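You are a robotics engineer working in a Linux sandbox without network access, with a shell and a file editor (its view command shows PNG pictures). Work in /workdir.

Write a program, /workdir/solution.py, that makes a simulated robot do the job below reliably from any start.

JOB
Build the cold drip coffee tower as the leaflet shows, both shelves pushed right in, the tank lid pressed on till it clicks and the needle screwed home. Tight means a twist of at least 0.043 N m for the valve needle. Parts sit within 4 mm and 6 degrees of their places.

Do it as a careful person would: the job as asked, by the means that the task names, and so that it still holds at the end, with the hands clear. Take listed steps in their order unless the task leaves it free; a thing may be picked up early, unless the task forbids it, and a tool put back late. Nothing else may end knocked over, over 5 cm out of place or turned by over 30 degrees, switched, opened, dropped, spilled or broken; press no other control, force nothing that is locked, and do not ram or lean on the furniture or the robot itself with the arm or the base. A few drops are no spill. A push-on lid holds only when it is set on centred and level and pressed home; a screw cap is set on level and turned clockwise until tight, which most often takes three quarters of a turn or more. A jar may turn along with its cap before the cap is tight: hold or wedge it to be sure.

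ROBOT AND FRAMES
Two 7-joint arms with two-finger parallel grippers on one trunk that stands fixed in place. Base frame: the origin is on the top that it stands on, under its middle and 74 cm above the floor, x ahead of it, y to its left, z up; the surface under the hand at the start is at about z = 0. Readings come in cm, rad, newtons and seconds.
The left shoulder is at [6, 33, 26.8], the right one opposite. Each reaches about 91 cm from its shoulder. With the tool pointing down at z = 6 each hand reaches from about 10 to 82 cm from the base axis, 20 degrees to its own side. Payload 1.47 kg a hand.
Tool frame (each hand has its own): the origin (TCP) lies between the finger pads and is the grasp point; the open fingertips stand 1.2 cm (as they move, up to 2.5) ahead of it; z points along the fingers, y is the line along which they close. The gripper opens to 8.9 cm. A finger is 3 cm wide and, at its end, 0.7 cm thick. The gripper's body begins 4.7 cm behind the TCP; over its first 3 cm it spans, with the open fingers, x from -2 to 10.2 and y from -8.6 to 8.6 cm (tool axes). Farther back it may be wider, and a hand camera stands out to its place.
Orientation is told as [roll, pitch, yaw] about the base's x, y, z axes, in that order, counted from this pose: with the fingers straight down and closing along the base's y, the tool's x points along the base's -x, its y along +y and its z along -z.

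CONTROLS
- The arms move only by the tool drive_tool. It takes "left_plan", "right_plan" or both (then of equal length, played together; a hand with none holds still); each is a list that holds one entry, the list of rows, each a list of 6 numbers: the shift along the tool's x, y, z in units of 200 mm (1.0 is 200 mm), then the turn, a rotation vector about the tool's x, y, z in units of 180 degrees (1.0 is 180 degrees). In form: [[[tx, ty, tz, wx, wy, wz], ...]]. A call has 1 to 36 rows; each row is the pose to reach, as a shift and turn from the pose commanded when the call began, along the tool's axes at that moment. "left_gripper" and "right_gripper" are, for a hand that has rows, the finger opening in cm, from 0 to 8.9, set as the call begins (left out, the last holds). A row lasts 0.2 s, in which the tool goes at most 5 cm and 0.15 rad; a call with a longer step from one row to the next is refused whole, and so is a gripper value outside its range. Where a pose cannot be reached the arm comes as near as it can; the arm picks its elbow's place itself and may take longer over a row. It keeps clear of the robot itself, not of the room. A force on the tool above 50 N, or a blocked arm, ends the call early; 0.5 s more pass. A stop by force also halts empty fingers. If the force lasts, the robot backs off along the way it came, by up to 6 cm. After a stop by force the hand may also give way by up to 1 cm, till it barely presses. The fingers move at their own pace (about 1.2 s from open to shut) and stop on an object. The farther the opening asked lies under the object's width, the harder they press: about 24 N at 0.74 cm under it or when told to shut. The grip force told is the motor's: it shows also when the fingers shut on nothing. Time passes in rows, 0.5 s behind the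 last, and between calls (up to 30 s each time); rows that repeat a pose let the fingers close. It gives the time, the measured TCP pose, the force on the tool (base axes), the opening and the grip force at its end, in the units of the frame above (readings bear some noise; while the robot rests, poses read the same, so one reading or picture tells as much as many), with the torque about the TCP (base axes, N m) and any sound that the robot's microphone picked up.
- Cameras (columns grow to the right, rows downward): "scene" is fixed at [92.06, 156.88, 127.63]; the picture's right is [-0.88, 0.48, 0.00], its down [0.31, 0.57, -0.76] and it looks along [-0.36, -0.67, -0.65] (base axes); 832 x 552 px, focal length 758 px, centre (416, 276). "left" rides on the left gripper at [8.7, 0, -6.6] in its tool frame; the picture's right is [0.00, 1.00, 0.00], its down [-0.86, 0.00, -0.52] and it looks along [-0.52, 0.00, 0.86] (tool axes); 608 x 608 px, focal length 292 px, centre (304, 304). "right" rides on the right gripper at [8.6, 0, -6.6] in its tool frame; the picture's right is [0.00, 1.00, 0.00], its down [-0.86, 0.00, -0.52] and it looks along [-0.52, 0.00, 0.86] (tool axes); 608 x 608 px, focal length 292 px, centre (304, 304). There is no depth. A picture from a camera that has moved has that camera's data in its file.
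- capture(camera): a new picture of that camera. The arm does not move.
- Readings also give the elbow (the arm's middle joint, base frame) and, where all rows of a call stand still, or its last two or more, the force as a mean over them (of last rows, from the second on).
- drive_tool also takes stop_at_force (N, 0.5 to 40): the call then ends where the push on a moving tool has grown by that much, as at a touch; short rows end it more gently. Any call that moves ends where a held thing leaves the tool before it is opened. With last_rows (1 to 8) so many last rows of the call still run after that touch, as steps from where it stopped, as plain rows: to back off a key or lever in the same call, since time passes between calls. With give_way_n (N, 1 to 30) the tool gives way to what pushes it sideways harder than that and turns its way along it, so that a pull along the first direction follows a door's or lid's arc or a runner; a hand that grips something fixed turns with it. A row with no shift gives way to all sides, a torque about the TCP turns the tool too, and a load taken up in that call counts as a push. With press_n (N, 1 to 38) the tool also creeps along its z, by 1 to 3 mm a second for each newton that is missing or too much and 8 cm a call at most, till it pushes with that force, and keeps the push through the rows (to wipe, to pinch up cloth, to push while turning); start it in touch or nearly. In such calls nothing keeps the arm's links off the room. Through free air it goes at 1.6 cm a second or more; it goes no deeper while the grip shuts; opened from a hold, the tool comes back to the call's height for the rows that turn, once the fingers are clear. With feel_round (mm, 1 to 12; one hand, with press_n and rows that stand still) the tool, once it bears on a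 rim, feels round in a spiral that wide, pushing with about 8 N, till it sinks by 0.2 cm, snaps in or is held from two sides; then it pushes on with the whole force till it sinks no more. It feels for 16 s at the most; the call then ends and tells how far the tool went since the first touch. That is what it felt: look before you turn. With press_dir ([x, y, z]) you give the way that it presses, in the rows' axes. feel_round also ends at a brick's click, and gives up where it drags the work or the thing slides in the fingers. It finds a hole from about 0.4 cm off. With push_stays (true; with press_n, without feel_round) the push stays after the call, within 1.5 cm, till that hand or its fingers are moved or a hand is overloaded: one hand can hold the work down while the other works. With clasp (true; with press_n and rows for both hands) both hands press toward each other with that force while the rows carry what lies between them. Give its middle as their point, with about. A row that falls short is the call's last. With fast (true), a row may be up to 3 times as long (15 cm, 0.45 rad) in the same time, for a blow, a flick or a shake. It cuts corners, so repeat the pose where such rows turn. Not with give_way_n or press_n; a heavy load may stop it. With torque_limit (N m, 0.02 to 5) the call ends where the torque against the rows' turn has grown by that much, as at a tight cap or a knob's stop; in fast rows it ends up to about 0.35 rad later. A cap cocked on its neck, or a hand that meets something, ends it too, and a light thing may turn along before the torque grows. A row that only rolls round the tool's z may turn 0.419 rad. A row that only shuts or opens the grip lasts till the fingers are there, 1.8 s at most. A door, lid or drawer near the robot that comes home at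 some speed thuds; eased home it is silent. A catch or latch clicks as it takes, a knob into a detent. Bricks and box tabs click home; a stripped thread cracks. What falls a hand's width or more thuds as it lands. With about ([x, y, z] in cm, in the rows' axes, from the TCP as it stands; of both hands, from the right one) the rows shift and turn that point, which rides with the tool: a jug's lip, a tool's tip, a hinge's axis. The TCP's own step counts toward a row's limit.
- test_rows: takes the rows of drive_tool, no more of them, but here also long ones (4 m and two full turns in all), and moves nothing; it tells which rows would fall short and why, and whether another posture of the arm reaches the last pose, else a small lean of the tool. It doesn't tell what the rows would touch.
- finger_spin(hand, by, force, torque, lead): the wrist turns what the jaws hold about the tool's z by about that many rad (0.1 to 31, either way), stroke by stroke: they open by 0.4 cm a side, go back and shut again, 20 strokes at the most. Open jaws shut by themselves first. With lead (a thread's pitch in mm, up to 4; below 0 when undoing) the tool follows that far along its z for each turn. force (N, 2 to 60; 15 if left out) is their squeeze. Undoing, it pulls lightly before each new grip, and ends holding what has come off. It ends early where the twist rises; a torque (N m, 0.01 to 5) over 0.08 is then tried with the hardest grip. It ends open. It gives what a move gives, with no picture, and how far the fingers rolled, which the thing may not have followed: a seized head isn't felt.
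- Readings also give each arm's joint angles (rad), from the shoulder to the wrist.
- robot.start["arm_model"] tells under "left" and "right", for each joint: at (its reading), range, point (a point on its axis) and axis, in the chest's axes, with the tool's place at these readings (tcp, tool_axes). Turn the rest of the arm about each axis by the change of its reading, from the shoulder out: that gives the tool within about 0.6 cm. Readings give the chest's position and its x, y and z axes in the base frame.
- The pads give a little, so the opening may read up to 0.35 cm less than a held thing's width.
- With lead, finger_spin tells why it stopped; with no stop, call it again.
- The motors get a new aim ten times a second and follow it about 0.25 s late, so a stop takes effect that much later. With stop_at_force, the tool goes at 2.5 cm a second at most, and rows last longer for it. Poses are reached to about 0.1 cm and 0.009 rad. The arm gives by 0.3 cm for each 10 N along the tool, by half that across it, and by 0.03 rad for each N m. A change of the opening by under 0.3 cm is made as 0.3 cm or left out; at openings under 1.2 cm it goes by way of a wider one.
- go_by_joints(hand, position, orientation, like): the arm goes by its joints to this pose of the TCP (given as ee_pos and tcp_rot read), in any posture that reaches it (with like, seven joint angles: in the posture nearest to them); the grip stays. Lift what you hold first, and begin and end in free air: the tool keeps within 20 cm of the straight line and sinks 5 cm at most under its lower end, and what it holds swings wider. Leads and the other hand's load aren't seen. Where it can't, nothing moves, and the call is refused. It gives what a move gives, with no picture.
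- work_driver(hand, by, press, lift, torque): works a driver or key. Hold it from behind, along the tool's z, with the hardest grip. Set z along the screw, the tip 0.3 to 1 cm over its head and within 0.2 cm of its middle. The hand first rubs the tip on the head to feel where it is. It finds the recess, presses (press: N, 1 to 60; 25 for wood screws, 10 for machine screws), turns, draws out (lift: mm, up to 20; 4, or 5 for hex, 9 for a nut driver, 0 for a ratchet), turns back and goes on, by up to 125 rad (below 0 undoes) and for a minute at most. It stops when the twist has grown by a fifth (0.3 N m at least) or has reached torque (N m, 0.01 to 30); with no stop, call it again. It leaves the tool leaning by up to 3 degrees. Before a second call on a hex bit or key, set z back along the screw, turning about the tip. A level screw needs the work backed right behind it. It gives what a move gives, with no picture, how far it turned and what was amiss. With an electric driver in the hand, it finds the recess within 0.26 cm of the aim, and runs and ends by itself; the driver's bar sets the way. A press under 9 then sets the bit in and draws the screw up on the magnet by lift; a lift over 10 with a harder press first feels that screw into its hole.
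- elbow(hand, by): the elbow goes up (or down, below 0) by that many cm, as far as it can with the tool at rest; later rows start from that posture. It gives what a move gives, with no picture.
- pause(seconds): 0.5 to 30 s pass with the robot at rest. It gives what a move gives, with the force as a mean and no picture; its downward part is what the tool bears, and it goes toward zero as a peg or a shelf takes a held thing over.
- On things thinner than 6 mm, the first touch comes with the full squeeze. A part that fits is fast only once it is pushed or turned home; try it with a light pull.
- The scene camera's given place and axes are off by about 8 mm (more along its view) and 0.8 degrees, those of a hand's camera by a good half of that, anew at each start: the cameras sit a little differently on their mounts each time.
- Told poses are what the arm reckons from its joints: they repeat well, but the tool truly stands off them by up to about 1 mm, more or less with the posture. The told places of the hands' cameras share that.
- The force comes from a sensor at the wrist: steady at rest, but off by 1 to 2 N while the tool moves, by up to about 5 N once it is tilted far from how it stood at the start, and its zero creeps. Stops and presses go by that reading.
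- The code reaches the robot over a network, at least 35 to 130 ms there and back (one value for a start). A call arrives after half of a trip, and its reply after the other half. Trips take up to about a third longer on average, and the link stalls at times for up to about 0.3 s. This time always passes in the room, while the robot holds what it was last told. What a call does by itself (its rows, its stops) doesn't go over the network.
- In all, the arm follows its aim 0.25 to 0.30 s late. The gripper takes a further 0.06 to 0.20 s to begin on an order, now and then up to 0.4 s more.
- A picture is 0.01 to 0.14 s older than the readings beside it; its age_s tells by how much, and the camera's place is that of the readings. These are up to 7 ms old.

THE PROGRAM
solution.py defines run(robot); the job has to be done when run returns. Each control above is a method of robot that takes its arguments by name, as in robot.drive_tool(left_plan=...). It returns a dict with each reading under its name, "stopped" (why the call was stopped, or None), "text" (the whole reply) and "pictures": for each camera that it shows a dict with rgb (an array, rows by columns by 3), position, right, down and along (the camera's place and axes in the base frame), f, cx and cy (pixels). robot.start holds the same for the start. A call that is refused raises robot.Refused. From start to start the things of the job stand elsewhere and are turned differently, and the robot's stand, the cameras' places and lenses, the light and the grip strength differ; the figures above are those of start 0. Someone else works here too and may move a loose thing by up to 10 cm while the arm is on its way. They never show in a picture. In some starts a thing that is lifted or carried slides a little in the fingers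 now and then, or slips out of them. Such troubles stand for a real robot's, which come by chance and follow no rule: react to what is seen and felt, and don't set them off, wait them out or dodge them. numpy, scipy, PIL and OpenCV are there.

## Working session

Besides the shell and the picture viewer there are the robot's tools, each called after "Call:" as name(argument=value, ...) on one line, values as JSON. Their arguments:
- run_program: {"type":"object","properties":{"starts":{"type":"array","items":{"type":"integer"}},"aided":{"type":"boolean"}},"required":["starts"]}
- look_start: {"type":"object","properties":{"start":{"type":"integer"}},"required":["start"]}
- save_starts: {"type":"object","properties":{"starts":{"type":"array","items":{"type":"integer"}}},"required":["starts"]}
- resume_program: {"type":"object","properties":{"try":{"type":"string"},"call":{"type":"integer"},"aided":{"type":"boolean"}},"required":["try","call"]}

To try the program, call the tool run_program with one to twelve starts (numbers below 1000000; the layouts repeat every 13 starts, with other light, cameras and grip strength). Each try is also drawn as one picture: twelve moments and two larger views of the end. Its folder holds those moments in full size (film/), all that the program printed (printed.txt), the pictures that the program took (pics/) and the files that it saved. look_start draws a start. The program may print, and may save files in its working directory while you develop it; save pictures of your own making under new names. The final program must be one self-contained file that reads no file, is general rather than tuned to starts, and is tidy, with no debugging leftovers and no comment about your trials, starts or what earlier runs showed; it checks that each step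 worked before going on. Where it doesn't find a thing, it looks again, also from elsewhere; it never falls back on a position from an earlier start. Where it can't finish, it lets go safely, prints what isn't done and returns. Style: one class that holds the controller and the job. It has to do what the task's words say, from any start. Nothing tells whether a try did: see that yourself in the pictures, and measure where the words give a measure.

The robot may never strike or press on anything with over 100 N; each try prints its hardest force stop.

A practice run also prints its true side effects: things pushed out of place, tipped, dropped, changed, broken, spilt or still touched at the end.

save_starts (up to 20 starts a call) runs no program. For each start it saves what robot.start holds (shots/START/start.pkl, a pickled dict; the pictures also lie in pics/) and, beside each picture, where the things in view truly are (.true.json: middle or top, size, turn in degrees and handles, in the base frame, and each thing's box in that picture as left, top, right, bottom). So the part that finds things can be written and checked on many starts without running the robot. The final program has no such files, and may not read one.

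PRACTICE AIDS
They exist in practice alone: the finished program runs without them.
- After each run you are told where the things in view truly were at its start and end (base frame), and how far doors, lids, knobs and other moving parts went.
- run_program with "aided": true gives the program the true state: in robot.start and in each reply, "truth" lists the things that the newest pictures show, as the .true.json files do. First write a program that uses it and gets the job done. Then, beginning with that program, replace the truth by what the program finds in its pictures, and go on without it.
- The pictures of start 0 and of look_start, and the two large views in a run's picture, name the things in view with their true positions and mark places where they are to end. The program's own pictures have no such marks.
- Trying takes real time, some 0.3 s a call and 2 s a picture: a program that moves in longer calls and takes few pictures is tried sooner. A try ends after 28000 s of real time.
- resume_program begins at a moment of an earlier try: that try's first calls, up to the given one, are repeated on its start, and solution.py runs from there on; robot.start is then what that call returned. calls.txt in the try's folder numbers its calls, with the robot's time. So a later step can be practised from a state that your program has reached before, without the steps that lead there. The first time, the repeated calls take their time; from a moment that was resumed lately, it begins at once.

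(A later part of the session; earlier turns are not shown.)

```bash
cd /workdir; cat dev/core.py
```

```text
import numpy as np
from scipy.spatial import ConvexHull
from scipy.spatial.transform import Rotation

UP = np.array([0.0, 0.0, 1.0])
TOOL_DOWN = np.diag([-1.0, 1.0, -1.0])
HANDS = ("left", "right")
FULL_OPEN = 8.9
TURNS = np.arange(12) * np.pi / 6
JOINT_BOUNDS = np.array([(-3.0, -1.2, -2.0, 0.3, -3.2, -1.7, -3.2), (3.0, 1.9, 2.0, 3.2, 3.2, 3.0, 3.2)])

MAST = np.array([(0, 0, 3, 6.0), (0, 0, 10, 5.0), (-9, 0, 11, 3.5)]
                + [(-1 - 19 * t, 0, 12 + 76 * t, 3.0) for t in np.linspace(0, 1.2, 20)])


def unit(v):
    v = np.asarray(v, float)
    return v / np.linalg.norm(v, axis=-1, keepdims=True)


def heading(angle):
    return np.array([np.cos(angle), np.sin(angle), 0.0])


def frame(position=(0, 0, 0), rotation=np.eye(3)):
    pose = np.eye(4)
    pose[:3, :3], pose[:3, 3] = rotation, position
    return pose


def spin(axis, angle):
    return Rotation.from_euler(axis, angle).as_matrix()


def standing(position, yaw=0.0):
    return frame(position, spin("z", yaw))


def tool_pose(position, yaw, lean=0.0):
    """Fingers down, the camera toward yaw + pi; a positive lean lifts the camera's side."""
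    return frame(position, spin("z", yaw) @ spin("y", lean) @ TOOL_DOWN)


def shifted(pose, offset):
    return frame(offset) @ pose


def apply(pose, points):
    return np.asarray(points, float) @ pose[:3, :3].T + pose[:3, 3]


def yaw_of(pose):
    return np.arctan2(pose[1, 0], pose[0, 0])


def tip_length(opening):
    """How far the fingertips stand ahead of the TCP."""
    return np.sqrt(5.5 ** 2 - (opening / 2 - 0.9) ** 2) - 3.0


def hand_balls(opening):
    """Spheres (x, y, z, radius) that cover the hand, in the tool frame."""
    half, tip = opening / 2, tip_length(opening)
    side = [(x, half + 0.45, tip - 0.6, 0.6) for x in (-0.95, 0, 0.95)]
    side += [(x, half + 0.75, tip - z, 0.85) for x in (-0.7, 0.7) for z in (1.8, 3.2, 4.6)]
    side += [(0, half + 2.5, tip - 6, 1.2), (0, 4.5 + 0.72 * half, -4.7 - 0.4 * half, 1.2),
             (0, 3, -6.8, 2.5), (0, 2.1, -10, 3.1)]
    middle = [(0, 0, -6.8, 2.5), (0, 0, -13.5, 4.4), (9.1, 0, -7.7, 2.0),
              (6.6, 0, -9.6, 0.9), (4.9, 0, -10.7, 0.9), (-4.2, 0.7, -9.4, 1.5), (-4.2, -0.7, -9.4, 1.5), (-4.2, 0, -11.2, 1.9)]
    return np.array(side + [(x, -y, z, r) for x, y, z, r in side] + middle)


def solid(pose, centre, half, radius=0.0):
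    """A box with half sizes `half`, widened by `radius` in its x-y plane."""
    return np.r_[apply(pose, centre), np.linalg.inv(pose[:3, :3]).T.ravel(), half, radius]


def distance_to(solids, points):
    """Signed distance from each point to the nearest solid."""
    points = np.asarray(points)
    nearest = np.full(points.shape[:-1], 1e3)
    for s in solids:
        d = np.abs((points - s[:3]) @ s[3:12].reshape(3, 3)) - s[12:15]
        flat = (np.hypot(np.maximum(d[..., 0], 0), np.maximum(d[..., 1], 0))
                + np.minimum(np.maximum(d[..., 0], d[..., 1]), 0) - s[15])
        nearest = np.minimum(nearest, np.hypot(np.maximum(flat, 0), np.maximum(d[..., 2], 0))
                             + np.minimum(np.maximum(flat, d[..., 2]), 0))
    return nearest


def ball_gap(a, b):
    """Least gap between two sets of spheres, for each posture."""
    a, b = a.astype(np.float32), b.astype(np.float32).swapaxes(-1, -2)
    squares = sum((a[..., k, None] - b[..., None, k, :]) ** 2 for k in range(3))
    return (np.sqrt(squares) - a[..., 3:] - b[..., 3:, :]).min(axis=(-1, -2))


class OutOfReach(RuntimeError):
    """The hand cannot get to where it is wanted."""


class Core:
    def __init__(self, robot):
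        self.robot = robot
        self.state = dict(robot.start)
        self.rng = np.random.default_rng(0)
        self.chains = {hand: self.read_chain(hand) for hand in HANDS}
        self.aims = {hand: self.measured(hand) for hand in HANDS}
        self.hand = "left"
        self.things = {}
        self.astray = {}
        self.held = self.hold = None
        self.load = np.zeros((0, 4))
        self.room = self.leeway = None
        self.shunned = []
        self.sounds = ""

    # ---- readings ----

    def call(self, control, **arguments):
        reply = getattr(self.robot, control)(**arguments)
        self.state.update(reply)
        self.sounds += str(reply.get("heard") or "")
        if reply.get("stopped"):
            self.aims[self.hand] = self.measured()
            if self.held and "left the tool" in reply["stopped"]:
                self.lose()
        return reply

    def lose(self):
        """Notes that the held thing is gone, and where to look for it."""
        self.astray[self.held] = self.measured() @ self.hold
        self.held, self.load = None, np.zeros((0, 4))
        raise RuntimeError("it slipped out of the fingers")

    def reading(self, name, hand=None):
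        return np.array(self.state[f"{hand or self.hand}_{name}"], float)

    def measured(self, hand=None):
        turn = Rotation.from_euler("xyz", self.reading("tcp_rot", hand)).as_matrix()
        return frame(self.reading("ee_pos", hand), turn @ TOOL_DOWN)

    @property
    def aim(self):
        return self.aims[self.hand]

    # ---- kinematics ----

    def read_chain(self, hand):
        model = self.state["arm_model"][hand]
        chest = frame(self.state["chest position"], np.transpose(self.state["chest axes"]))
        axes = unit(model["axis"]) @ chest[:3, :3].T
        tool = frame(model["tcp"], Rotation.from_matrix(np.transpose(model["tool_axes"])).as_matrix())
        low, high = np.clip(np.transpose(model["range"]), *JOINT_BOUNDS)
        return dict(at=np.array(model["at"]), low=low, high=high, axes=axes, tool=chest @ tool,
                    points=apply(chest, model["point"]), side=np.sign(axes[0, 2]),
                    cross=np.cross(np.eye(3), axes[:, None]))

    def forward(self, q, hand=None):
        """Tool poses, joint points and joint axes for an array of postures."""
        chain = self.chains[hand or self.hand]
        change = (np.atleast_2d(q) - chain["at"])[..., None, None]
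        cross = chain["cross"]
        turns = np.eye(3) + np.sin(change) * cross + (1 - np.cos(change)) * (cross @ cross)
        pose = np.tile(np.eye(4), (len(turns), 1, 1))
        points, axes = np.zeros((2, len(turns), 7, 3))
        for j in range(7):
            points[:, j] = pose[:, :3, :3] @ chain["points"][j] + pose[:, :3, 3]
            axes[:, j] = pose[:, :3, :3] @ chain["axes"][j]
            pose[:, :3, :3] = pose[:, :3, :3] @ turns[:, j]
            pose[:, :3, 3] = points[:, j] - pose[:, :3, :3] @ chain["points"][j]
        return pose @ chain["tool"], points, axes

    def inverse(self, goals, q, rounds):
        """Moves each posture by least joint motion to its goal; tells which got there."""
        chain = self.chains[self.hand]
        q = np.array(q, float)
        for _ in range(rounds):
            poses, points, axes = self.forward(q)
            turn = Rotation.from_matrix(goals[:, :3, :3] @ poses[:, :3, :3].transpose(0, 2, 1))
            error = np.c_[(goals[:, :3, 3] - poses[:, :3, 3]) / 25, turn.as_rotvec()]
            levers = np.cross(axes, poses[:, None, :3, 3] - points) / 25
            jacobian = np.concatenate([levers, axes], axis=2)
            normal = jacobian.transpose(0, 2, 1) @ jacobian + 1e-3 * np.eye(6)
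            step = (jacobian @ np.linalg.solve(normal, error[..., None]))[..., 0]
            q += step / np.maximum(1, np.abs(step).max(axis=1, keepdims=True) / 0.4)
            q[:, 4::2] = (q[:, 4::2] + np.pi) % (2 * np.pi) - np.pi
            q[:, :4] = np.clip(q[:, :4], chain["low"][:4], chain["high"][:4])
        inside = np.all((q > chain["low"] + 0.07) & (q < chain["high"] - 0.07), axis=1)
        return q, inside & (np.linalg.norm(error, axis=1) < 4e-3)

    def arm_balls(self, q, hand=None):
        """Tool poses, and spheres over the arm: seven up to the upper arm, the elbow, the rest."""
        poses, p, a = self.forward(q, hand)
        side = self.chains[hand or self.hand]["side"]
        shoulder, upper, elbow, wrist = p[:, 0], p[:, 2] - p[:, 0], p[:, 3], p[:, 4]
        fore, back = -side * a[:, 4], -poses[:, :3, 2]
        balls = [(shoulder - 22 * UP, 5.8), (shoulder - 15 * UP, 5.2), (shoulder - 8 * UP, 5.2),
                 (shoulder, 5.4), (shoulder + 7.5 * side * a[:, 1], 5.4),
                 (shoulder + 0.27 * upper + 6 * side * a[:, 1], 5.4),
                 (shoulder + 0.5 * upper + side * a[:, 1], 5.4), (shoulder + 0.75 * upper, 5.2),
                 (elbow, 5.4), (elbow - 6.5 * side * a[:, 3], 5.4),
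                 (wrist + 28 * fore - 4 * side * a[:, 3], 5.4), (wrist + 21 * fore, 5.0),
                 (wrist + 14 * fore, 5.0), (wrist + 7 * fore - 4 * side * a[:, 5], 4.5),
                 (wrist - 5 * side * a[:, 5], 4.8), (wrist + side * a[:, 5], 4.6),
                 (poses[:, :3, 3] + 24.5 * back, 5.0), (poses[:, :3, 3] + 18.5 * back, 4.2)]
        return poses, np.stack([np.c_[c, np.full(len(c), r)] for c, r in balls], axis=1)

    # ---- keeping clear ----

    def obstacles(self, without=()):
        return [s for name, pose in self.things.items() if name not in without
                for s in self.solids_of(name, pose)]

    def carried_balls(self, poses, opening):
        local = np.vstack([hand_balls(opening), self.load])
        centres = local[:, :3] @ poses[:, :3, :3].transpose(0, 2, 1) + poses[:, None, :3, 3]
        return np.concatenate([centres, np.broadcast_to(local[:, 3:], centres.shape[:2] + (1,))], axis=2)

    def hand_gap(self, poses, opening, near=()):
        """Gap between the hand with its load and all things but those that it works on."""
        balls = self.carried_balls(poses, opening)
        return (distance_to(self.obstacles(near), balls[..., :3]) - balls[..., 3]).min(axis=1)

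    def arm_gap(self, q, opening):
        """Gap between the arm and the things, the table, the walls and the rest of the robot."""
        other = HANDS[self.hand == "left"]
        other_pose, other_arm = self.arm_balls(self.reading("joint angles", other), other)
        other_hand = hand_balls(FULL_OPEN)
        fixed = np.vstack([MAST, other_arm[0], np.c_[apply(other_pose[0], other_hand[:, :3]), other_hand[:, 3]]])
        poses, arm = self.arm_balls(q)
        outer = np.concatenate([arm[:, 12:], self.carried_balls(poses, opening)], axis=1)
        links = arm[:, 6:]
        gaps = [(distance_to(self.obstacles(), arm[:, 4:, :3]) - arm[:, 4:, 3]).min(axis=1) - 0.5,
                (links[..., 2] - links[..., 3]).min(axis=1) - 1,
                ball_gap(links, fixed) - 1, ball_gap(outer, fixed) - 1, ball_gap(outer, arm[:, :8]) - 1.4]
        gaps += [20 * np.abs(q - posture).max(axis=1) - 3 for posture in self.shunned]
        gaps += [(leeway - balls[..., :2] @ self.room[:, :2].T - self.room[:, 2]).min(axis=(1, 2))
                 for balls, leeway in ((arm[:, 7:12], 2), (outer, self.leeway))]
        return np.min(gaps, axis=0)

    def mark_room(self):
        """The walls are not measured, so the elbows keep to the hull of places that are surely free."""
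        spots = [chain["points"][0] + 11 * heading(a) for chain in self.chains.values()
                 for a in TURNS]
        spots += [s[:3] + corner * s[12:15] @ s[3:12].reshape(3, 3).T for s in self.obstacles()
                  for corner in np.array([(1, 1, 0), (1, -1, 0), (-1, 1, 0), (-1, -1, 0)])]
        spots += [self.robot.start[f"{hand}_ee_pos"] for hand in HANDS] + [(36, 38, 0), (36, -38, 0)]
        spots = np.array(spots)[:, :2]
        sides = ConvexHull(spots).equations
        # The hand may go farther out, but not on the side to which the leaflet turns its back.
        backs = [heading(yaw_of(self.things["leaflet"]) + np.pi / 2 + skew)[:2]
                 for skew in (-0.2, 0, 0.2) if "leaflet" in self.things]
        self.room = np.vstack([sides, *[(*back, -max(spots @ back)) for back in backs]])
        self.leeway = np.repeat([11, 4.5], [len(sides), len(backs)])

    def choose(self, routes, opening, near=(), costs=0.0, least=0.3):
        """Picks the best of some routes of tool poses; gives its index and first posture."""
        routes = np.array(routes)
        gaps = self.hand_gap(routes.reshape(-1, 4, 4), opening, near).reshape(routes.shape[:2]).min(axis=1)
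        costs = costs + np.maximum(0, 2.5 - gaps) ** 2
        order = [i for i in np.argsort(costs) if gaps[i] > least]
        if not order:
            raise OutOfReach("there is no room for the hand")
        index, q = np.zeros(0, int), np.zeros((0, 7))
        for attempt in range(7):
            fresh = self.rng.choice(order[:12 * (attempt + 1)], 300 - len(index))
            index, q = np.r_[index, fresh], np.r_[q, self.guesses(routes[fresh, 0])]
            q, cost = self.postures(routes[index], q, opening)
            cost += costs[index]
            ranked = np.argsort(cost)
            best = ranked[0]
            if cost[best] < (2.5, 4, 6, 12, 12, 12, 50)[attempt] + costs[order[0]]:
                return index[best], q[best]
            kept = np.tile(ranked[:15], 10)
            index, q = index[kept], q[kept] + 0.3 * self.rng.normal(size=(150, 7)) * (np.arange(150) >= 15)[:, None]
        raise OutOfReach("no free posture reaches there")

    def guesses(self, poses):
        """Random postures, some with the wrist turned over, from which to seek these poses."""
        chain = self.chains[self.hand]
        toward = poses[:, :2, 3] - chain["points"][0, :2]
        spread = self.rng.choice([0.15, 0.5, 1.0], (len(poses), 1)) * [1, 0.5, 1.2, 0.3, 1.4, 0.5, 0]
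        q = [0, 0.1, 0, 1.8, 0, 1.2, 0] + spread * self.rng.normal(size=(len(poses), 7))
        q[:, 0] += chain["side"] * np.arctan2(toward[:, 1], toward[:, 0])
        q[1::4, 4:6] = self.rng.uniform((-3, -1), (3, 0), (len(q[1::4]), 2))
        q[::10] = self.reading("joint angles")
        return q

    def postures(self, routes, guesses, opening):
        """The posture near each guess at which its route begins, and the cost of going on from there."""
        chain, now = self.chains[self.hand], self.reading("joint angles")
        first, good = self.inverse(routes[:, 0], guesses, 30)
        q, cost = first.copy(), np.where(good, 0.0, 1e4)
        for poses in routes.transpose(1, 0, 2, 3):
            alive = np.flatnonzero(cost < 1e4)
            if not len(alive):
                break
            moved, good = self.inverse(poses[alive], q[alive], 6)
            good &= np.abs(moved - q[alive]).max(axis=1) < 1.0
            gap = self.arm_gap(moved, opening)
            slack = np.minimum(moved - chain["low"], chain["high"] - moved).min(axis=1)
            strain = (0.4 * np.maximum(0, 3.5 - gap) ** 2 + 100 * (gap < 0.8) + 8 * np.maximum(0, 0.4 - slack)
                      + 4 * np.maximum(0, 1.0 - moved[:, 3]) + 0.5 * np.abs(moved[:, [2, 4]]).sum(axis=1)
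                      + 4 * np.maximum(0, 0.35 - np.abs(moved[:, 5])) + 4 * (moved[:, 5] < 0))
            cost[alive] = np.where(good, np.maximum(cost[alive], strain), 1e4)
            q[alive] = moved
        return first, cost + 0.15 * np.abs(first - now).sum(axis=1) + (8 if self.held else 2) * (first[:, 5] * now[5] < 0)

    def gaps_along(self, a, b):
        """Tool poses and gaps along the straight way between two postures."""
        q = np.linspace(a, b, int(np.abs(b - a).max() / 0.04) + 2)
        opening = float(self.reading("opening"))
        poses = self.forward(q)[0]
        balls = self.carried_balls(poses, opening)
        return q, poses, np.min([self.arm_gap(q, opening) + 1, self.hand_gap(poses, opening),
                                 (balls[..., 2] - balls[..., 3]).min(axis=1) - 5.5], axis=0)

    def find_way(self, start, goal, sway):
        """Postures with free straight ways between them, on which the tool tilts by `sway` at most."""
        ends = [min(2.5, gap - 0.2 * abs(gap)) for gap in (self.gaps_along(q, q)[2][0] for q in (start, goal))]
        ups = self.forward([start, goal])[0][:, 2, :3]
        sway += np.arccos(min(1, ups[0] @ ups[1])) / 2

        def reach(a, b):
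            """How far the straight way from a to b is free."""
            q, poses, gaps = self.gaps_along(a, b)
            need = np.min([np.full(len(q), 2.5)] + [end + 5 * np.abs(q - at).max(axis=1)
                                                   for end, at in zip(ends, (start, goal))], axis=0)
            free = (gaps >= np.where(need > 0, need, need - 1)) & ((poses[:, 2, :3] @ ups.T).max(axis=1) > np.cos(sway))
            return b if free.all() else q[max(0, free.argmin() - 2)]

        def grow(tree, target):
            way = min(tree, key=lambda w: np.abs(w[-1] - target).sum())
            new = reach(way[-1], target)
            if np.abs(new - way[-1]).max() > 0.1 or new is target:
                tree.append(way + [new])
                return tree[-1]
            return None

        if reach(start, goal) is goal:
            return [start, goal]
        trees, spread = ([[start]], [[goal]]), np.linspace(0.15, 1.1, 1200)[:, None]
        targets = start + (goal - start) * np.clip(self.rng.uniform(-0.3, 1.3, (len(spread), 1)), 0, 1)
        poses = self.forward(targets)[0]
        level = Rotation.from_rotvec(np.cross(poses[:, :3, :3] @ unit(ups.sum(axis=0)), UP))
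        poses[::2, :3, :3] = (level.as_matrix() @ poses[:, :3, :3])[::2]
        poses[:, :3, 3] += spread * (self.rng.normal(size=(len(spread), 3)) * [16, 16, 10] + 10 * UP)
        targets, good = self.inverse(poses, targets + 0.6 * spread * self.rng.normal(size=targets.shape), 12)
        for attempt, target in enumerate(q for q in targets[good] if self.arm_gap(q[None], FULL_OPEN)[0] > 1.5):
            mine = grow(trees[attempt % 2], target)
            theirs = mine and grow(trees[1 - attempt % 2], mine[-1])
            if theirs and theirs[-1] is mine[-1]:
                way = theirs + mine[-2::-1] if attempt % 2 else mine + theirs[-2::-1]
                short = [0]
                while short[-1] < len(way) - 1:
                    short.append(next(j for j in range(len(way) - 1, short[-1], -1)
                                      if j == short[-1] + 1 or reach(way[short[-1]], way[j]) is way[j]))
                return [way[j] for j in short]
        return None

    # ---- moving ----

    def travel(self, way):
        """Goes through some postures in short legs, on which the robot takes no ways of its own; tells whether it could."""
        for a, b in zip(way, way[1:]):
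            stride = np.array([1, 1, 1, 1, 1, 1, 1.6]) * (0.7 if min(a[5], b[5]) > 0.5 else 0.35)
            for q in np.linspace(a, b, int(np.abs((b - a) / stride).max()) + 2)[1:]:
                if not self.take_posture(q):
                    self.shunned.append(q)
                    return False
                planned, reached = self.arm_balls([q, self.reading("joint angles")])[1]
                if np.abs(reached - planned).max() > 5:
                    return False
        return True

    def take_posture(self, q):
        """Goes to a posture by the joints; tells whether the robot found a way."""
        pose = self.forward(q)[0][0]
        angles = Rotation.from_matrix(pose[:3, :3] @ TOOL_DOWN).as_euler("xyz")
        try:
            reply = self.call("go_by_joints", hand=self.hand, position=pose[:3, 3].tolist(),
                              orientation=angles.tolist(), like=q.tolist())
        except self.robot.Refused:
            return False
        if reply["stopped"]:
            raise RuntimeError(f"the arm was stopped on its way: {reply['stopped']}")
        self.aims[self.hand] = pose
        return True

    def go(self, routes, opening, near=(), costs=0.0, least=0.3):
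        """Goes round all known things to the first pose of the best route; gives that route's index."""
        costs, self.shunned = costs + np.zeros(len(routes)), []
        for sway in (0.3, 0.5, 1.9, 1.9, 1.9):
            index, posture = self.choose(routes, opening, near, costs, least)
            now = self.reading("joint angles")
            way = self.find_way(now, posture, 1.9 if now[5] * posture[5] < 0 else sway + 0.6 * (not self.held))
            if way and self.travel(way):
                return index
            costs[index] += 3
        raise OutOfReach("no free way leads there")

    def line(self, goal, step=3.0, opening=None, hold=0, **limits):
        """Drives the tool straight to a pose; tells whether one of the limits stopped it on the way."""
        while True:
            start = self.aim
            change = np.linalg.inv(start) @ goal
            shift, turn = change[:3, 3], Rotation.from_matrix(change[:3, :3]).as_rotvec()
            count = int(max(np.linalg.norm(shift) / step, np.linalg.norm(turn) / min(0.12, step / 10))) + 1
            parts = np.minimum(np.arange(1, min(count + hold, 36) + 1) / count, 1)
            rows = np.outer(parts, np.r_[shift / 20, turn / np.pi])
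            arguments = {f"{self.hand}_plan": [rows.tolist()], **limits}
            if opening is not None:
                arguments[f"{self.hand}_gripper"] = float(opening)
            reply = self.call("drive_tool", **arguments)
            stopped, done = reply["stopped"] or "", parts[-1]
            if "left the tool" in stopped:
                continue
            if "short by" in reply["text"] or stopped and not limits:
                self.aims[self.hand] = self.measured()
                raise (RuntimeError if stopped else OutOfReach)(f"the tool fell short of its pose {stopped}")
            if stopped:
                if "on the row's line" not in stopped or not shift.any():
                    return True
                done = (np.linalg.inv(start) @ self.measured())[:3, 3] @ shift / (shift @ shift)
            self.aims[self.hand] = start @ frame(shift * done, Rotation.from_rotvec(turn * done).as_matrix())
            if stopped or done == 1:
                return bool(stopped)

    def grip(self, opening):
        self.line(self.aim, opening=opening)
        return float(self.reading("opening"))
```

```bash
cd /workdir; cat dev/see.py
```

```text
from functools import lru_cache

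import cv2
from core import *

# Colours against the table top: log brightness, log red/green, log blue/green, and their spreads.
COLOURS = {
    "table": (-0.08, 0.0, 0.0, 0.19, 0.018, 0.02),
    "glass": (0.05, -0.055, 0.0, 0.22, 0.02, 0.025),
    "white": (0.5, 0.01, 0.0, 0.15, 0.03, 0.035),
    "paper": (0.35, 0.045, -0.07, 0.22, 0.02, 0.03),
    "slate": (-0.5, -0.018, 0.045, 0.16, 0.018, 0.022),
    "rubber": (-0.9, 0.02, 0.05, 0.28, 0.022, 0.028),
    "coffee": (-1.0, 0.11, -0.02, 0.3, 0.035, 0.035),
    "teal": (-0.2, -0.52, 0.03, 0.35, 0.16, 0.05),
    "blue": (-0.2, -0.23, 0.22, 0.3, 0.07, 0.07),
    "gold": (-0.15, 0.18, -0.78, 0.5, 0.13, 0.22),
    "brown": (-0.5, 0.22, -0.14, 0.25, 0.04, 0.05),
    "wood": (-0.15, 0.26, -0.37, 0.4, 0.045, 0.085),
}
LABELS = {name: i for i, name in enumerate([*COLOURS, "other", "hidden"])}
LABELS["coffee"] = LABELS["rubber"]


def disc(radius, bottom, top, x=0.0):
    return (x, 0, bottom, top, radius, radius, radius)


SOCKET, POINT = disc(0.8, 3.2, 4.5, 5.5), disc(0.09, 0, 0.7)
# Each shape: its colour, its slabs and its holes, as x, y, bottom, top, half sizes, corner radius.
SHAPES = {
    "base": ("slate", [(0, 0, 0, 2.6, 8.49, 5.99, 0.8)],
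             [disc(3.0, 1, 2.6), (-5.2, 0, 1, 2.6, 0.65, 2.05, 0), (5.2, 0, 1, 2.6, 0.65, 2.05, 0)]),
    "block": ("wood", [(0, 0, 0, 2.3, 8.5, 4, 0.8), SOCKET], []),
    "upright": ("wood", [(0, y, low, high, 0.6, half, 0.05) for y, low, high, half in (
        (0, 10.85, 21.3, 3), (0, 0, 1.7, 2), (0, 1.7, 9.7, 3), (1.95, 9.7, 10.85, 1.05), (1.95, 21.3, 22.45, 1.05),
        (0, 22.45, 23.6, 3), (0, 23.6, 24.5, 2.1))], []),
    "shelf": ("wood", [(0, 0, 0, 1, 7.59, 2.99, 0.5), (0, -4.2, 0, 1, 1.39, 1.99, 0.5)],
              [disc(2.06, -1, 1), (-5.2, 2.4, -1, 1, 0.65, 1.6, 0), (5.2, 2.4, -1, 1, 0.65, 1.6, 0)]),
    "carafe": ("glass", [disc(2.88, 0, 7.2)], [disc(2.68, 1, 7.2)]),
    "ring": ("white", [disc(2.88, 0.8, 1.7), disc(2.52, 0, 0.8)], [disc(2.05, 1, 1.7)]),
    "collar": ("rubber", [disc(2.59, 0.8, 1.8), disc(1.98, 0, 0.8)], [disc(1.65, 0, 1.8)]),
    "glass": ("glass", [disc(2.48, 1.6, 6.1), disc(1.52, 0, 1.6)], [disc(2.28, 2, 6.1)]),
    "basket": ("coffee", [disc(2.67, 3, 4), disc(2.13, 0, 3)], [disc(1.88, 3, 4)]),
    "plate": ("teal", [disc(2.4, 0.6, 0.9), disc(1.75, 0, 0.6), disc(0.65, 0.9, 2.4)], []),
    "nozzle": ("gold", [disc(2.59, 1.15, 2.3), disc(1.98, 0, 1.15)], [disc(1.65, 1, 2.3)]),
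    "tank": ("blue", [disc(2.88, 1.1, 7.1), disc(1.52, 0, 1.1)], [disc(2.68, 2, 7.1)]),
    "lid": ("brown", [disc(2.89, 0.7, 1.6), disc(2.55, 0, 0.7)], [disc(0.4, 0, 1.6)]),
    "needle": ("gold", [disc(1.18, 7, 8.5), disc(0.273, 0.6, 7), POINT], []),
    "leaflet": ("paper", [(0, 0, -0.3, 0, 21, 14.85, 0.05)], []),
}
RACK_SLOTS = (0.0, -5.5)
SHAPES["rack"] = ("wood", SHAPES["block"][1] + [(x, 0, 2.3, 25.1, 0.6, 3, 0.05) for x in RACK_SLOTS], [])
CLEAR, FLAT = ("carafe", "glass", "tank"), ("ring", "collar", "nozzle", "lid")
AT_REST = {"needle": frame((7.67, 0, 0.21), spin("y", -1.43)), "leaflet": frame((0, 0, 13.6), spin("x", 1.04))}
# The tilts, in degrees, at which a part that has fallen over may come to rest.
FALLS = {**dict.fromkeys(CLEAR + FLAT, (90, 180)), "basket": (78, 180), "plate": (143,), "upright": (90,)}
# Further colours in which bare metal and glass may show, by kind and by whether it has fallen over.
ALIKE = {("needle", False): ["wood"], ("basket", True): ["table", "slate", "glass"],
         ("carafe", True): ["white"], ("glass", True): ["white"]}
CAMERA = frame((8.65, 0, -6.57), spin("y", -0.543) @ spin("z", np.pi / 2))
ON_TABLE = np.array([1.0, 1.0, 0, 0, 0, 0.1])


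def kind_of(name):
    return name.split()[-1]


def layer_of(kind):
    return "print" if kind == "leaflet" else "labels"


def apart(a, b):
    return np.linalg.norm(a[:2, 3] - b[:2, 3])


def nudge(change):
    return frame(change[:3], Rotation.from_rotvec(change[3:]).as_matrix())


def solids(slabs, pose=np.eye(4)):
    return [solid(pose, (x, y, (low + high) / 2), (half_x - r, half_y - r, (high - low) / 2), r)
            for x, y, low, high, half_x, half_y, r in slabs]


@lru_cache(None)
def outline(slab, spacing):
    """Points round a slab's footprint, and their outward normals."""
    def steps(length):
        count = round(length / spacing)
        return (np.arange(count) + 0.5) / max(count, 1)

    x, y, _, _, half_x, half_y, radius = slab
    inner, rows = np.array([half_x - radius, half_y - radius, 0]), []
    for k, signs in enumerate([(1, 1, 0), (-1, 1, 0), (-1, -1, 0), (1, -1, 0)]):
        corner, side = inner * signs + (x, y, 0), 2 * inner[k % 2]
        rows += [(corner, heading((k + t) * np.pi / 2)) for t in steps(radius * np.pi / 2)]
        rows += [(corner + t * side * heading((k + 2) * np.pi / 2), heading((k + 1) * np.pi / 2)) for t in steps(side)]
    centres, normals = np.reshape(rows, (-1, 2, 3)).transpose(1, 0, 2)
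    return centres + radius * normals, normals


def in_material(kind, points):
    _, slabs, holes = SHAPES[kind]
    return (distance_to(solids(slabs), points) < 0) & (distance_to(solids(holes), points) > 0)


@lru_cache(None)
def rims(kind):
    """Points and tangents of a shape's level edges."""
    _, slabs, holes = SHAPES[kind]
    edges = []
    for slab, level, outward in ([(s, k, 1) for s in slabs for k in (2, 3)] + [(h, 3, -1) for h in holes]):
        points, normals = outline(slab, 0.03 if slab == POINT else {"leaflet": 1.0, "upright": 0.12}.get(kind, 0.25))
        points, out, away = points + slab[level] * UP, 0.05 * outward * normals, 0.05 * UP * (2 * level - 5)
        sharp = in_material(kind, points - out - away) & ~in_material(kind, points + out - away)
        sharp &= ~in_material(kind, points - out + away)
        edges.append(np.c_[points, np.cross(UP, normals)][sharp])
    return np.vstack(edges)


def edges_from(kind, eye):
    """A shape's level edges and its upright outlines, as seen from a point in its own frame."""
    edges = [rims(kind)]
    for slab in SHAPES[kind][1]:
        points = outline(slab, 0.04)[0]
        bearing = np.angle(((points - eye) @ [1, 1j, 0]) / ((points.mean(axis=0) - eye) @ [1, 1j, 0]))
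        if np.ptp(bearing) < 3:
            edges += [[np.r_[points[i] + z * UP, UP]] for i in (bearing.argmin(), bearing.argmax())
                      for z in np.arange(slab[2] + 0.25, slab[3] - 0.2, 0.3)]
    return np.vstack(edges)


def height_of(name):
    return max(slab[3] for slab in SHAPES[kind_of(name)][1])


def waist_of(kind):
    """The middle of a shape's first slab, which is its widest."""
    return UP * np.mean(SHAPES[kind][1][0][2:4])


def resting(kind, fall=0):
    """The pose of a thing on the table as it is meant to stand, or else tipped by some degrees."""
    if not fall:
        return AT_REST.get(kind, np.eye(4))
    turn = spin("y", np.radians(fall))
    corners = [(side * slab[4], 0, z) for slab in SHAPES[kind][1] for side in (1, -1) for z in slab[2:4]]
    return frame((-turn[0, 2] * height_of(kind) / 2, 0, -min(corners @ turn[2])), turn)


@lru_cache(None)
def probes(kind, fall=0):
    """Points where a resting shape shows its colours, those colours, and points just clear of it."""
    colour, slabs, holes = SHAPES[kind]
    rest = resting(kind, fall)
    if kind == "basket":
        colour, slabs, holes = ("white", slabs, holes) if fall else (colour, [disc(1.8, 3.7, 4)], [])
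    elif kind in (*FLAT, "plate", "needle"):
        slabs = slabs[:-1] if kind == "needle" else slabs[:1]
    pick, inside, colours = np.random.default_rng(0).choice, [], []
    for slab in slabs:
        size, height = max(slab[4:6]), slab[3] - slab[2]
        points, normals = outline(slab, size / 5)
        inset = size if slab == SOCKET or size < 0.3 else 3.3 if kind == "leaflet" else min(0.15 * size, 0.8, *slab[4:6])
        within = np.vstack([points - inset * normals + z * UP
                            for z in np.linspace(slab[3] - 0.1, slab[2] + 0.1, int(height / 1.2) + 1)])
        within = within[(distance_to(solids(holes), within) > 0) | (kind in CLEAR)]
        inside += list(pick(within, 48 // len(slabs)))
        colours += [LABELS["gold" if slab == SOCKET else colour]] * (48 // len(slabs))
    level = apply(rest, waist_of(kind))[2]
    grid = np.mgrid[-20:20:0.3, -20:20:0.3, level:level + 1].reshape(3, -1).T
    around = grid[np.abs(distance_to(solids(SHAPES[kind][1], rest), grid) - min(0.6 + 0.65 * level, 3)) < 0.2]
    if kind == "leaflet":
        around = apply(rest, points + 3.2 * normals)
    return apply(rest, inside), np.array(colours), pick(around, 32)


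def tint_of(rgb):
    logs = np.log(cv2.GaussianBlur(rgb.astype(np.float32), (0, 0), 1.0) + 8)
    return np.dstack([logs.mean(axis=2), logs[..., 0] - logs[..., 1], logs[..., 2] - logs[..., 1]])


def label_colours(rgb, table):
    """Names the colour of each pixel, given about how the table top shows in this camera."""
    tint = tint_of(rgb)
    coarse = tint[::4, ::4]
    grey = np.all(np.abs(coarse - table) < (0.35, 0.018, 0.018), axis=2)
    tint -= np.median(coarse[grey], axis=0) if grey.sum() > 2000 else table
    grey = np.all(np.abs(coarse) < [0.45, 0.025, 0.025], axis=2).astype(np.float32)
    light = cv2.GaussianBlur(grey * coarse[..., 0], (0, 0), 8) / (cv2.GaussianBlur(grey, (0, 0), 8) + 0.05)
    tint[..., 0] -= cv2.resize(light, tint.shape[1::-1])
    costs = [cv2.transform(((tint - c[:3]) / c[3:]) ** 2, np.full((1, 3), 0.5)) + np.log(c[3:].prod())
             for c in np.array(list(COLOURS.values()), np.float32)]
    nearest = np.argmin(costs + [np.full(tint.shape[:2], 2.0, np.float32)], axis=0)
    nearest[(rgb.max(axis=2) > 246) & (rgb.min(axis=2) > 180)] = LABELS["white"]
    return np.array(list(LABELS.values()), np.uint8)[nearest]


def label_print(rgb):
    """Labels as paper the wide patches that are dense with fine dark marks."""
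    light = np.log(cv2.GaussianBlur(rgb.astype(np.float32), (0, 0), 0.7).mean(axis=2) + 8)
    ink = cv2.morphologyEx(light, cv2.MORPH_BLACKHAT, np.ones((7, 7))) > 0.15
    dense = (cv2.GaussianBlur(ink.astype(np.float32), (0, 0), 6) > 0.035).astype(np.uint8)
    return LABELS["paper"] * cv2.morphologyEx(dense, cv2.MORPH_OPEN, cv2.getStructuringElement(cv2.MORPH_ELLIPSE, (41, 41)))


def find_edges(image, pixels, normals, reach):
    """The distance to the clearest edge across each pixel, and that edge's contrast."""
    steps = np.arange(-reach - 1, reach + 1.01, 0.25)
    profile = 0
    for aside in (-1, 0, 1):
        spots = (pixels + aside * normals[:, ::-1] * [-1, 1])[:, None] + steps[:, None] * normals[:, None]
        profile = profile + cv2.remap(image, spots.astype(np.float32), None, cv2.INTER_CUBIC) / 3
    contrast = np.linalg.norm(profile[:, 4:] - profile[:, :-4], axis=2)
    before, here, after = contrast[:, :-2], contrast[:, 1:-1], contrast[:, 2:]
    merit = (here >= after) * (here > before) * np.sqrt(here) * np.exp(-(steps[3:-3] / reach) ** 2 / 2)
    best = np.arange(len(pixels)), merit.argmax(axis=1)
    before, here, after, found = before[best], here[best], after[best], merit[best] > 0
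    between = 0.125 * (before - after) / np.minimum(before - 2 * here + after, -1e-6)
    return (steps[3:-3][best[1]] + between) * found, here * found


class See(Core):
    def __init__(self, robot):
        super().__init__(robot)
        self.mounts = {"left": CAMERA, "right": CAMERA, "scene": np.eye(4)}
        self.table_tints = {}

    def solids_of(self, name, pose):
        return solids(SHAPES[kind_of(name)][1], pose)

    # ---- seeing ----

    def look(self, camera=None):
        """A labelled picture from the working hand's camera, or from the one named."""
        camera = camera or self.hand
        picture = self.call("capture", camera=camera)["pictures"][camera]
        rgb = np.ascontiguousarray(picture["rgb"])
        lab = cv2.cvtColor(rgb.astype(np.float32) / 255, cv2.COLOR_RGB2Lab)
        tool = self.measured(camera) if camera in HANDS else frame(
            picture["position"], Rotation.from_matrix(np.c_[picture["right"], picture["down"], picture["along"]]).as_matrix())
        view = dict(hand=camera, tool=tool, f=picture["f"], centre=np.array([picture["cx"], picture["cy"]]) - 0.5,
                    lab=cv2.GaussianBlur(lab, (0, 0), 0.7), rgb=rgb, print=label_print(rgb))
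        view["sight"] = self.sight_of(view)
        if camera not in self.table_tints:
            self.table_tints[camera] = self.table_tint(view)
        view["labels"] = label_colours(rgb, self.table_tints[camera])
        view["labels"][view["sight"] < np.inf] = view["print"][view["sight"] < np.inf] = LABELS["hidden"]
        return view

    def table_tint(self, view):
        """The commonest colour between the arms' feet and the hands' first places, which is the table top's."""
        corners = [chain["points"][0] for chain in self.chains.values()] + [self.robot.start[f"{hand}_ee_pos"] for hand in HANDS]
        spots = self.rng.dirichlet(np.full(4, 0.6), 1500) @ corners * [1, 1, 0]
        tints = self.sample({**view, "tint": tint_of(view["rgb"])}, "tint", spots[self.sample(view, "sight", spots) == np.inf])
        alike = np.all(np.abs(tints[:, None] - tints) < (0.2, 0.012, 0.012), axis=2)
        return np.median(tints[alike[alike.sum(axis=1).argmax()]], axis=0)

    def sight_of(self, view):
        """How far the camera sees at each pixel before the robot is in the way."""
        camera, sight = self.camera(view), np.full(view["lab"].shape[:2], np.inf, np.float32)
        covers, body = [], [MAST]
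        for hand in HANDS:
            arm, balls = self.arm_balls(self.reading("joint angles", hand), hand)[1][0], hand_balls(self.reading("opening", hand))
            balls[:, :3] = apply(self.measured(hand), balls[:, :3])
            if hand == view["hand"]:
                covers = [(0.0, balls[first + np.array(part)]) for first in (0, 13)
                          for part in (range(9), (5, 8, 9), (9, 10), (10, 11))]
                sight[int(view["centre"][1] + 0.78 * view["f"]):] = 0
            body += [arm[:12]] if hand == view["hand"] else [arm, balls]
        covers += [(np.linalg.norm(ball[:3] - camera[:3, 3]), ball[None]) for ball in np.vstack(body)]
        round_ball, drawn = unit(np.random.default_rng(0).normal(size=(150, 3))), sight.copy()
        for distance, balls in sorted(covers, key=lambda cover: -cover[0]):
            points = (balls[:, None, :3] + balls[:, None, 3:] * round_ball).reshape(-1, 3)
            points = points[(points - camera[:3, 3]) @ camera[:3, 2] > 1]
            if len(points):
                cv2.fillConvexPoly(drawn, cv2.convexHull(self.project(view, points).astype(np.int32)), distance)
        sight[:3] = sight[-3:] = sight[:, :3] = sight[:, -3:] = 0
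        return np.minimum(sight, drawn)

    def camera(self, view):
        return view["tool"] @ self.mounts[view["hand"]]

    def project(self, view, points, camera=None):
        camera = self.camera(view) if camera is None else camera
        local = (points - camera[:3, 3]) @ camera[:3, :3]
        return local[..., :2] / np.maximum(local[..., 2:], 0.01) * view["f"] + view["centre"]

    def sample(self, view, layer, points):
        pixels = np.clip(self.project(view, points) + 0.5, 0, np.array(view[layer].shape[1::-1]) - 1).astype(int)
        return view[layer][pixels[..., 1], pixels[..., 0]]

    def blanked(self, view, names):
        """The view with the colours of some known things taken out."""
        labels, camera = view["labels"].copy(), self.camera(view)
        for name in names:
            for slab in SHAPES[kind_of(name)][1]:
                points = apply(self.things[name], np.vstack([outline(slab, 0.1)[0] + z * UP for z in slab[2:4]]))
                if min((points - camera[:3, 3]) @ camera[:3, 2]) > 1:
                    cv2.fillConvexPoly(labels, cv2.convexHull(self.project(view, points).astype(np.int32)), LABELS["hidden"])
        return {**view, "labels": labels}

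    def visible_edges(self, view, name, pose):
        """Those edges of a thing, in its own frame, that nothing hides from the camera."""
        eye = self.camera(view)[:3, 3]
        edges = edges_from(kind_of(name), apply(np.linalg.inv(pose), eye))
        points = apply(pose, edges[:, :3])
        in_sight = self.sample(view, "sight", points) > np.linalg.norm(points - eye, axis=1)
        edges, points = edges[in_sight], points[in_sight]
        depths = np.r_[0.2, 0.4, np.arange(0.8, 32, 0.8)]
        rays = points[:, None] + np.minimum(depths, np.linalg.norm(eye - points, axis=1)[:, None])[..., None] \
            * unit(eye - points)[:, None]
        things = {other: at for other, at in self.things.items() if other not in CLEAR and apart(at, pose) < 35}
        if self.held:
            things[self.held] = view["tool"] @ self.hold
        screens = [s for other, at in {**things, name: pose}.items() for s in self.solids_of(other, at)]
        return edges[np.all(distance_to(screens, rays) > -0.03, axis=1)]

    def fit(self, views, name, pose, slack, reach=0.5, pivot=None, mount_slack=np.zeros(6)):
        """Moves a pose, and if asked the camera's mount, till the thing's edges lie on those seen.

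        Gives the pose, the mount and the share of the edges that were found.
        """
        pivot = standing(pose[:3, 3], yaw_of(pose)) if pivot is None else pivot
        slack, change = np.r_[slack, mount_slack], np.zeros(12)
        free = np.flatnonzero(slack)

        def moved(change):
            return pivot @ nudge(change[:6]) @ np.linalg.inv(pivot) @ pose

        def pixels(view, points, change):
            return self.project(view, apply(moved(change), points), self.camera(view) @ nudge(change[6:]))

        for stage, share in enumerate((1, 0.7, 0.5, 0.35, 0.2, 0.1, 0, 0)):
            if stage % 3 == 0:
                visible = [(view, self.visible_edges(view, name, moved(change))) for view in views]
                visible = [(view, edges) for view, edges in visible if len(edges) > 8]
            if not visible:
                return pose, self.mounts[self.hand], 0.0
            rows = []
            for view, edges in visible:
                at = pixels(view, edges[:, :3], change)
                normals = unit(pixels(view, edges[:, :3] + 0.01 * edges[:, 3:], change) - at)[:, ::-1] * [-1, 1]
                distance = np.linalg.norm(apply(moved(change), edges[:, :3]) - self.camera(view)[:3, 3], axis=1)
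                width = 1.5 + share * reach * view["f"] / np.median(distance)
                offsets, contrast = find_edges(view["lab"], at, normals, width)
                slopes = [((pixels(view, edges[:, :3], change + 1e-4 * np.eye(12)[j]) - at) * normals).sum(axis=1) / 1e-4
                          for j in free]
                rows.append(np.c_[offsets, contrast, np.full(len(at), width), np.transpose(slopes)])
            rows = np.vstack(rows)
            (offsets, contrast, width), slopes, step = rows[:, :3].T, rows[:, 3:], np.zeros(len(free))
            for _ in range(6):
                miss = offsets - slopes @ step
                weights = contrast ** 2 / (contrast ** 2 + 2) / (1 + (3 * miss / width) ** 2) ** 1.5 / width ** 2
                step = np.linalg.solve(slopes.T @ (slopes * weights[:, None]) + np.diag(slack[free] ** -2.0),
                                       slopes.T @ (weights * offsets) - change[free] / slack[free] ** 2)
            change[free] += step
        found = np.sum((np.abs(miss) < 0.9) & (contrast > 1.2)) / max(len(miss), 45)
        return moved(change), self.mounts[self.hand] @ nudge(change[6:]), found

    def colour_match(self, views, kind, places, fall=0):
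        """How well a thing resting at each place (x, y, yaw) suits the colours in each view."""
        inside, colours, around = probes(kind, fall)
        local = np.vstack([inside, around])
        flat = (places[:, :2] @ [1, 1j])[:, None] + np.exp(1j * places[:, 2:]) * (local @ [1, 1j, 0])
        points = np.dstack([flat.real, flat.imag, np.broadcast_to(local[:, 2], flat.shape)])
        own, matches = colours[0], []
        for view in views:
            on, off = np.split(self.sample(view, layer_of(kind), points), [len(inside)], axis=1)
            hits = (on == colours) + 0.6 * np.isin(on, [LABELS[colour] for colour in ALIKE.get((kind, bool(fall)), ())])
            filled = hits.sum(axis=1) / (0.7 * (on != LABELS["hidden"]).sum(axis=1) + 0.3 * len(inside))
            matches.append(filled * ((off == LABELS["table"]).mean(axis=1) + 2 * (off != own).mean(axis=1)) / 3)
        return np.array(matches)

    def search(self, views, name, near=None, fall=0):
        """The merit and the pose of the likeliest place for a thing on the table."""
        kind = kind_of(name)
        (inside, colours, _), rest = probes(kind, fall), resting(kind, fall)
        turned = kind not in FALLS or kind == "upright" or fall % 180 > 0
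        others = [s for s in self.obstacles([name]) if s[2] - s[14] < 0.5 and not (fall and kind == "upright")]

        def allowed(places):
            centres = np.c_[places[:, :2], np.ones(len(places))]
            within = np.linalg.norm(centres[:, :2] - ((30, 0) if near is None else near[:2]), axis=1)
            return places[(within < (95 if near is None else 13)) & (distance_to(others, centres) > (1 if turned else 2.2))]

        places, seed = [np.zeros((0, 3))], colours.min()
        for view in views:
            pixels = np.argwhere(view[layer_of(kind)] == seed)[:, ::-1]
            if len(pixels):
                count, camera = (12000 if turned else 2500) * (1 if near is None else 2), self.camera(view)
                rays = np.c_[(self.rng.choice(pixels, count) - view["centre"]) / view["f"], np.ones(count)]
                rays, probe = rays @ camera[:3, :3].T, self.rng.choice(inside[colours == seed], count)
                hits = camera[:3, 3] + rays * ((probe[:, 2] - camera[2, 3]) / np.minimum(rays[:, 2], -0.01))[:, None]
                yaws = self.rng.uniform(-np.pi, np.pi, count) * turned
                flat = hits @ [1, 1j, 0] - np.exp(1j * yaws) * (probe @ [1, 1j, 0])
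                seeds = allowed(np.c_[flat.real, flat.imag, yaws])
                places.append(seeds[np.argsort(-self.colour_match([view], kind, seeds, fall)[0])[:400]])
        places = np.vstack(places)
        if not len(places):
            return 0.0, None
        for spread, keep in ((1.0, 24), (0.5, 12), (0.25, 8), (0.12, 5), (0, 3)):
            ranked, places = places[np.argsort(-(self.colour_match(views, kind, places, fall) ** 2).sum(axis=0))], []
            while len(ranked) and len(places) < keep:
                places.append(ranked[0])
                ranked = ranked[(np.linalg.norm(ranked[:, :2] - ranked[0, :2], axis=1) > 3)
                                | (np.cos(ranked[:, 2] - ranked[0, 2]) < 0.8)]
            if spread:
                jitter = self.rng.normal(size=(80, 1, 3)) * spread * [1, 1, 0.12 * turned]
                places = allowed((np.reshape(places, (-1, 3)) + jitter * (np.arange(80) > 0)[:, None, None]).reshape(-1, 3))
        best = 0.0, None
        if turned and kind in FALLS:
            # Colours tell little about which way a fallen part points.
            places = [place + (0, 0, np.pi) for place in places[1:]] + places[1:] + [places[0] + (0, 0, a) for a in TURNS]
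        for place in places:
            pose, matches = standing((*place[:2], 0), place[2]), self.colour_match(views, kind, place[None], fall)[:, 0]
            shown = [np.mean(self.sample(view, "sight", apply(pose, inside)) == np.inf) > 0.7 for view in views]
            chosen = [i for i in np.argsort(-matches)[:3] if shown[i] or matches[i] == matches.max()]
            fitted, _, found = self.fit([views[i] for i in chosen], name, pose @ rest, ON_TABLE * [1, 1, 1, 1, 1, 2 * turned],
                                        2.5 if kind == "leaflet" else 1.0 if fall else 0.6, pose)
            pose = fitted @ np.linalg.inv(rest)
            merit = found * self.colour_match(views, kind, np.array([[*pose[:2, 3], yaw_of(pose)]]), fall)[chosen].mean()
            if merit > best[0]:
                best = merit, fitted
        return best
```

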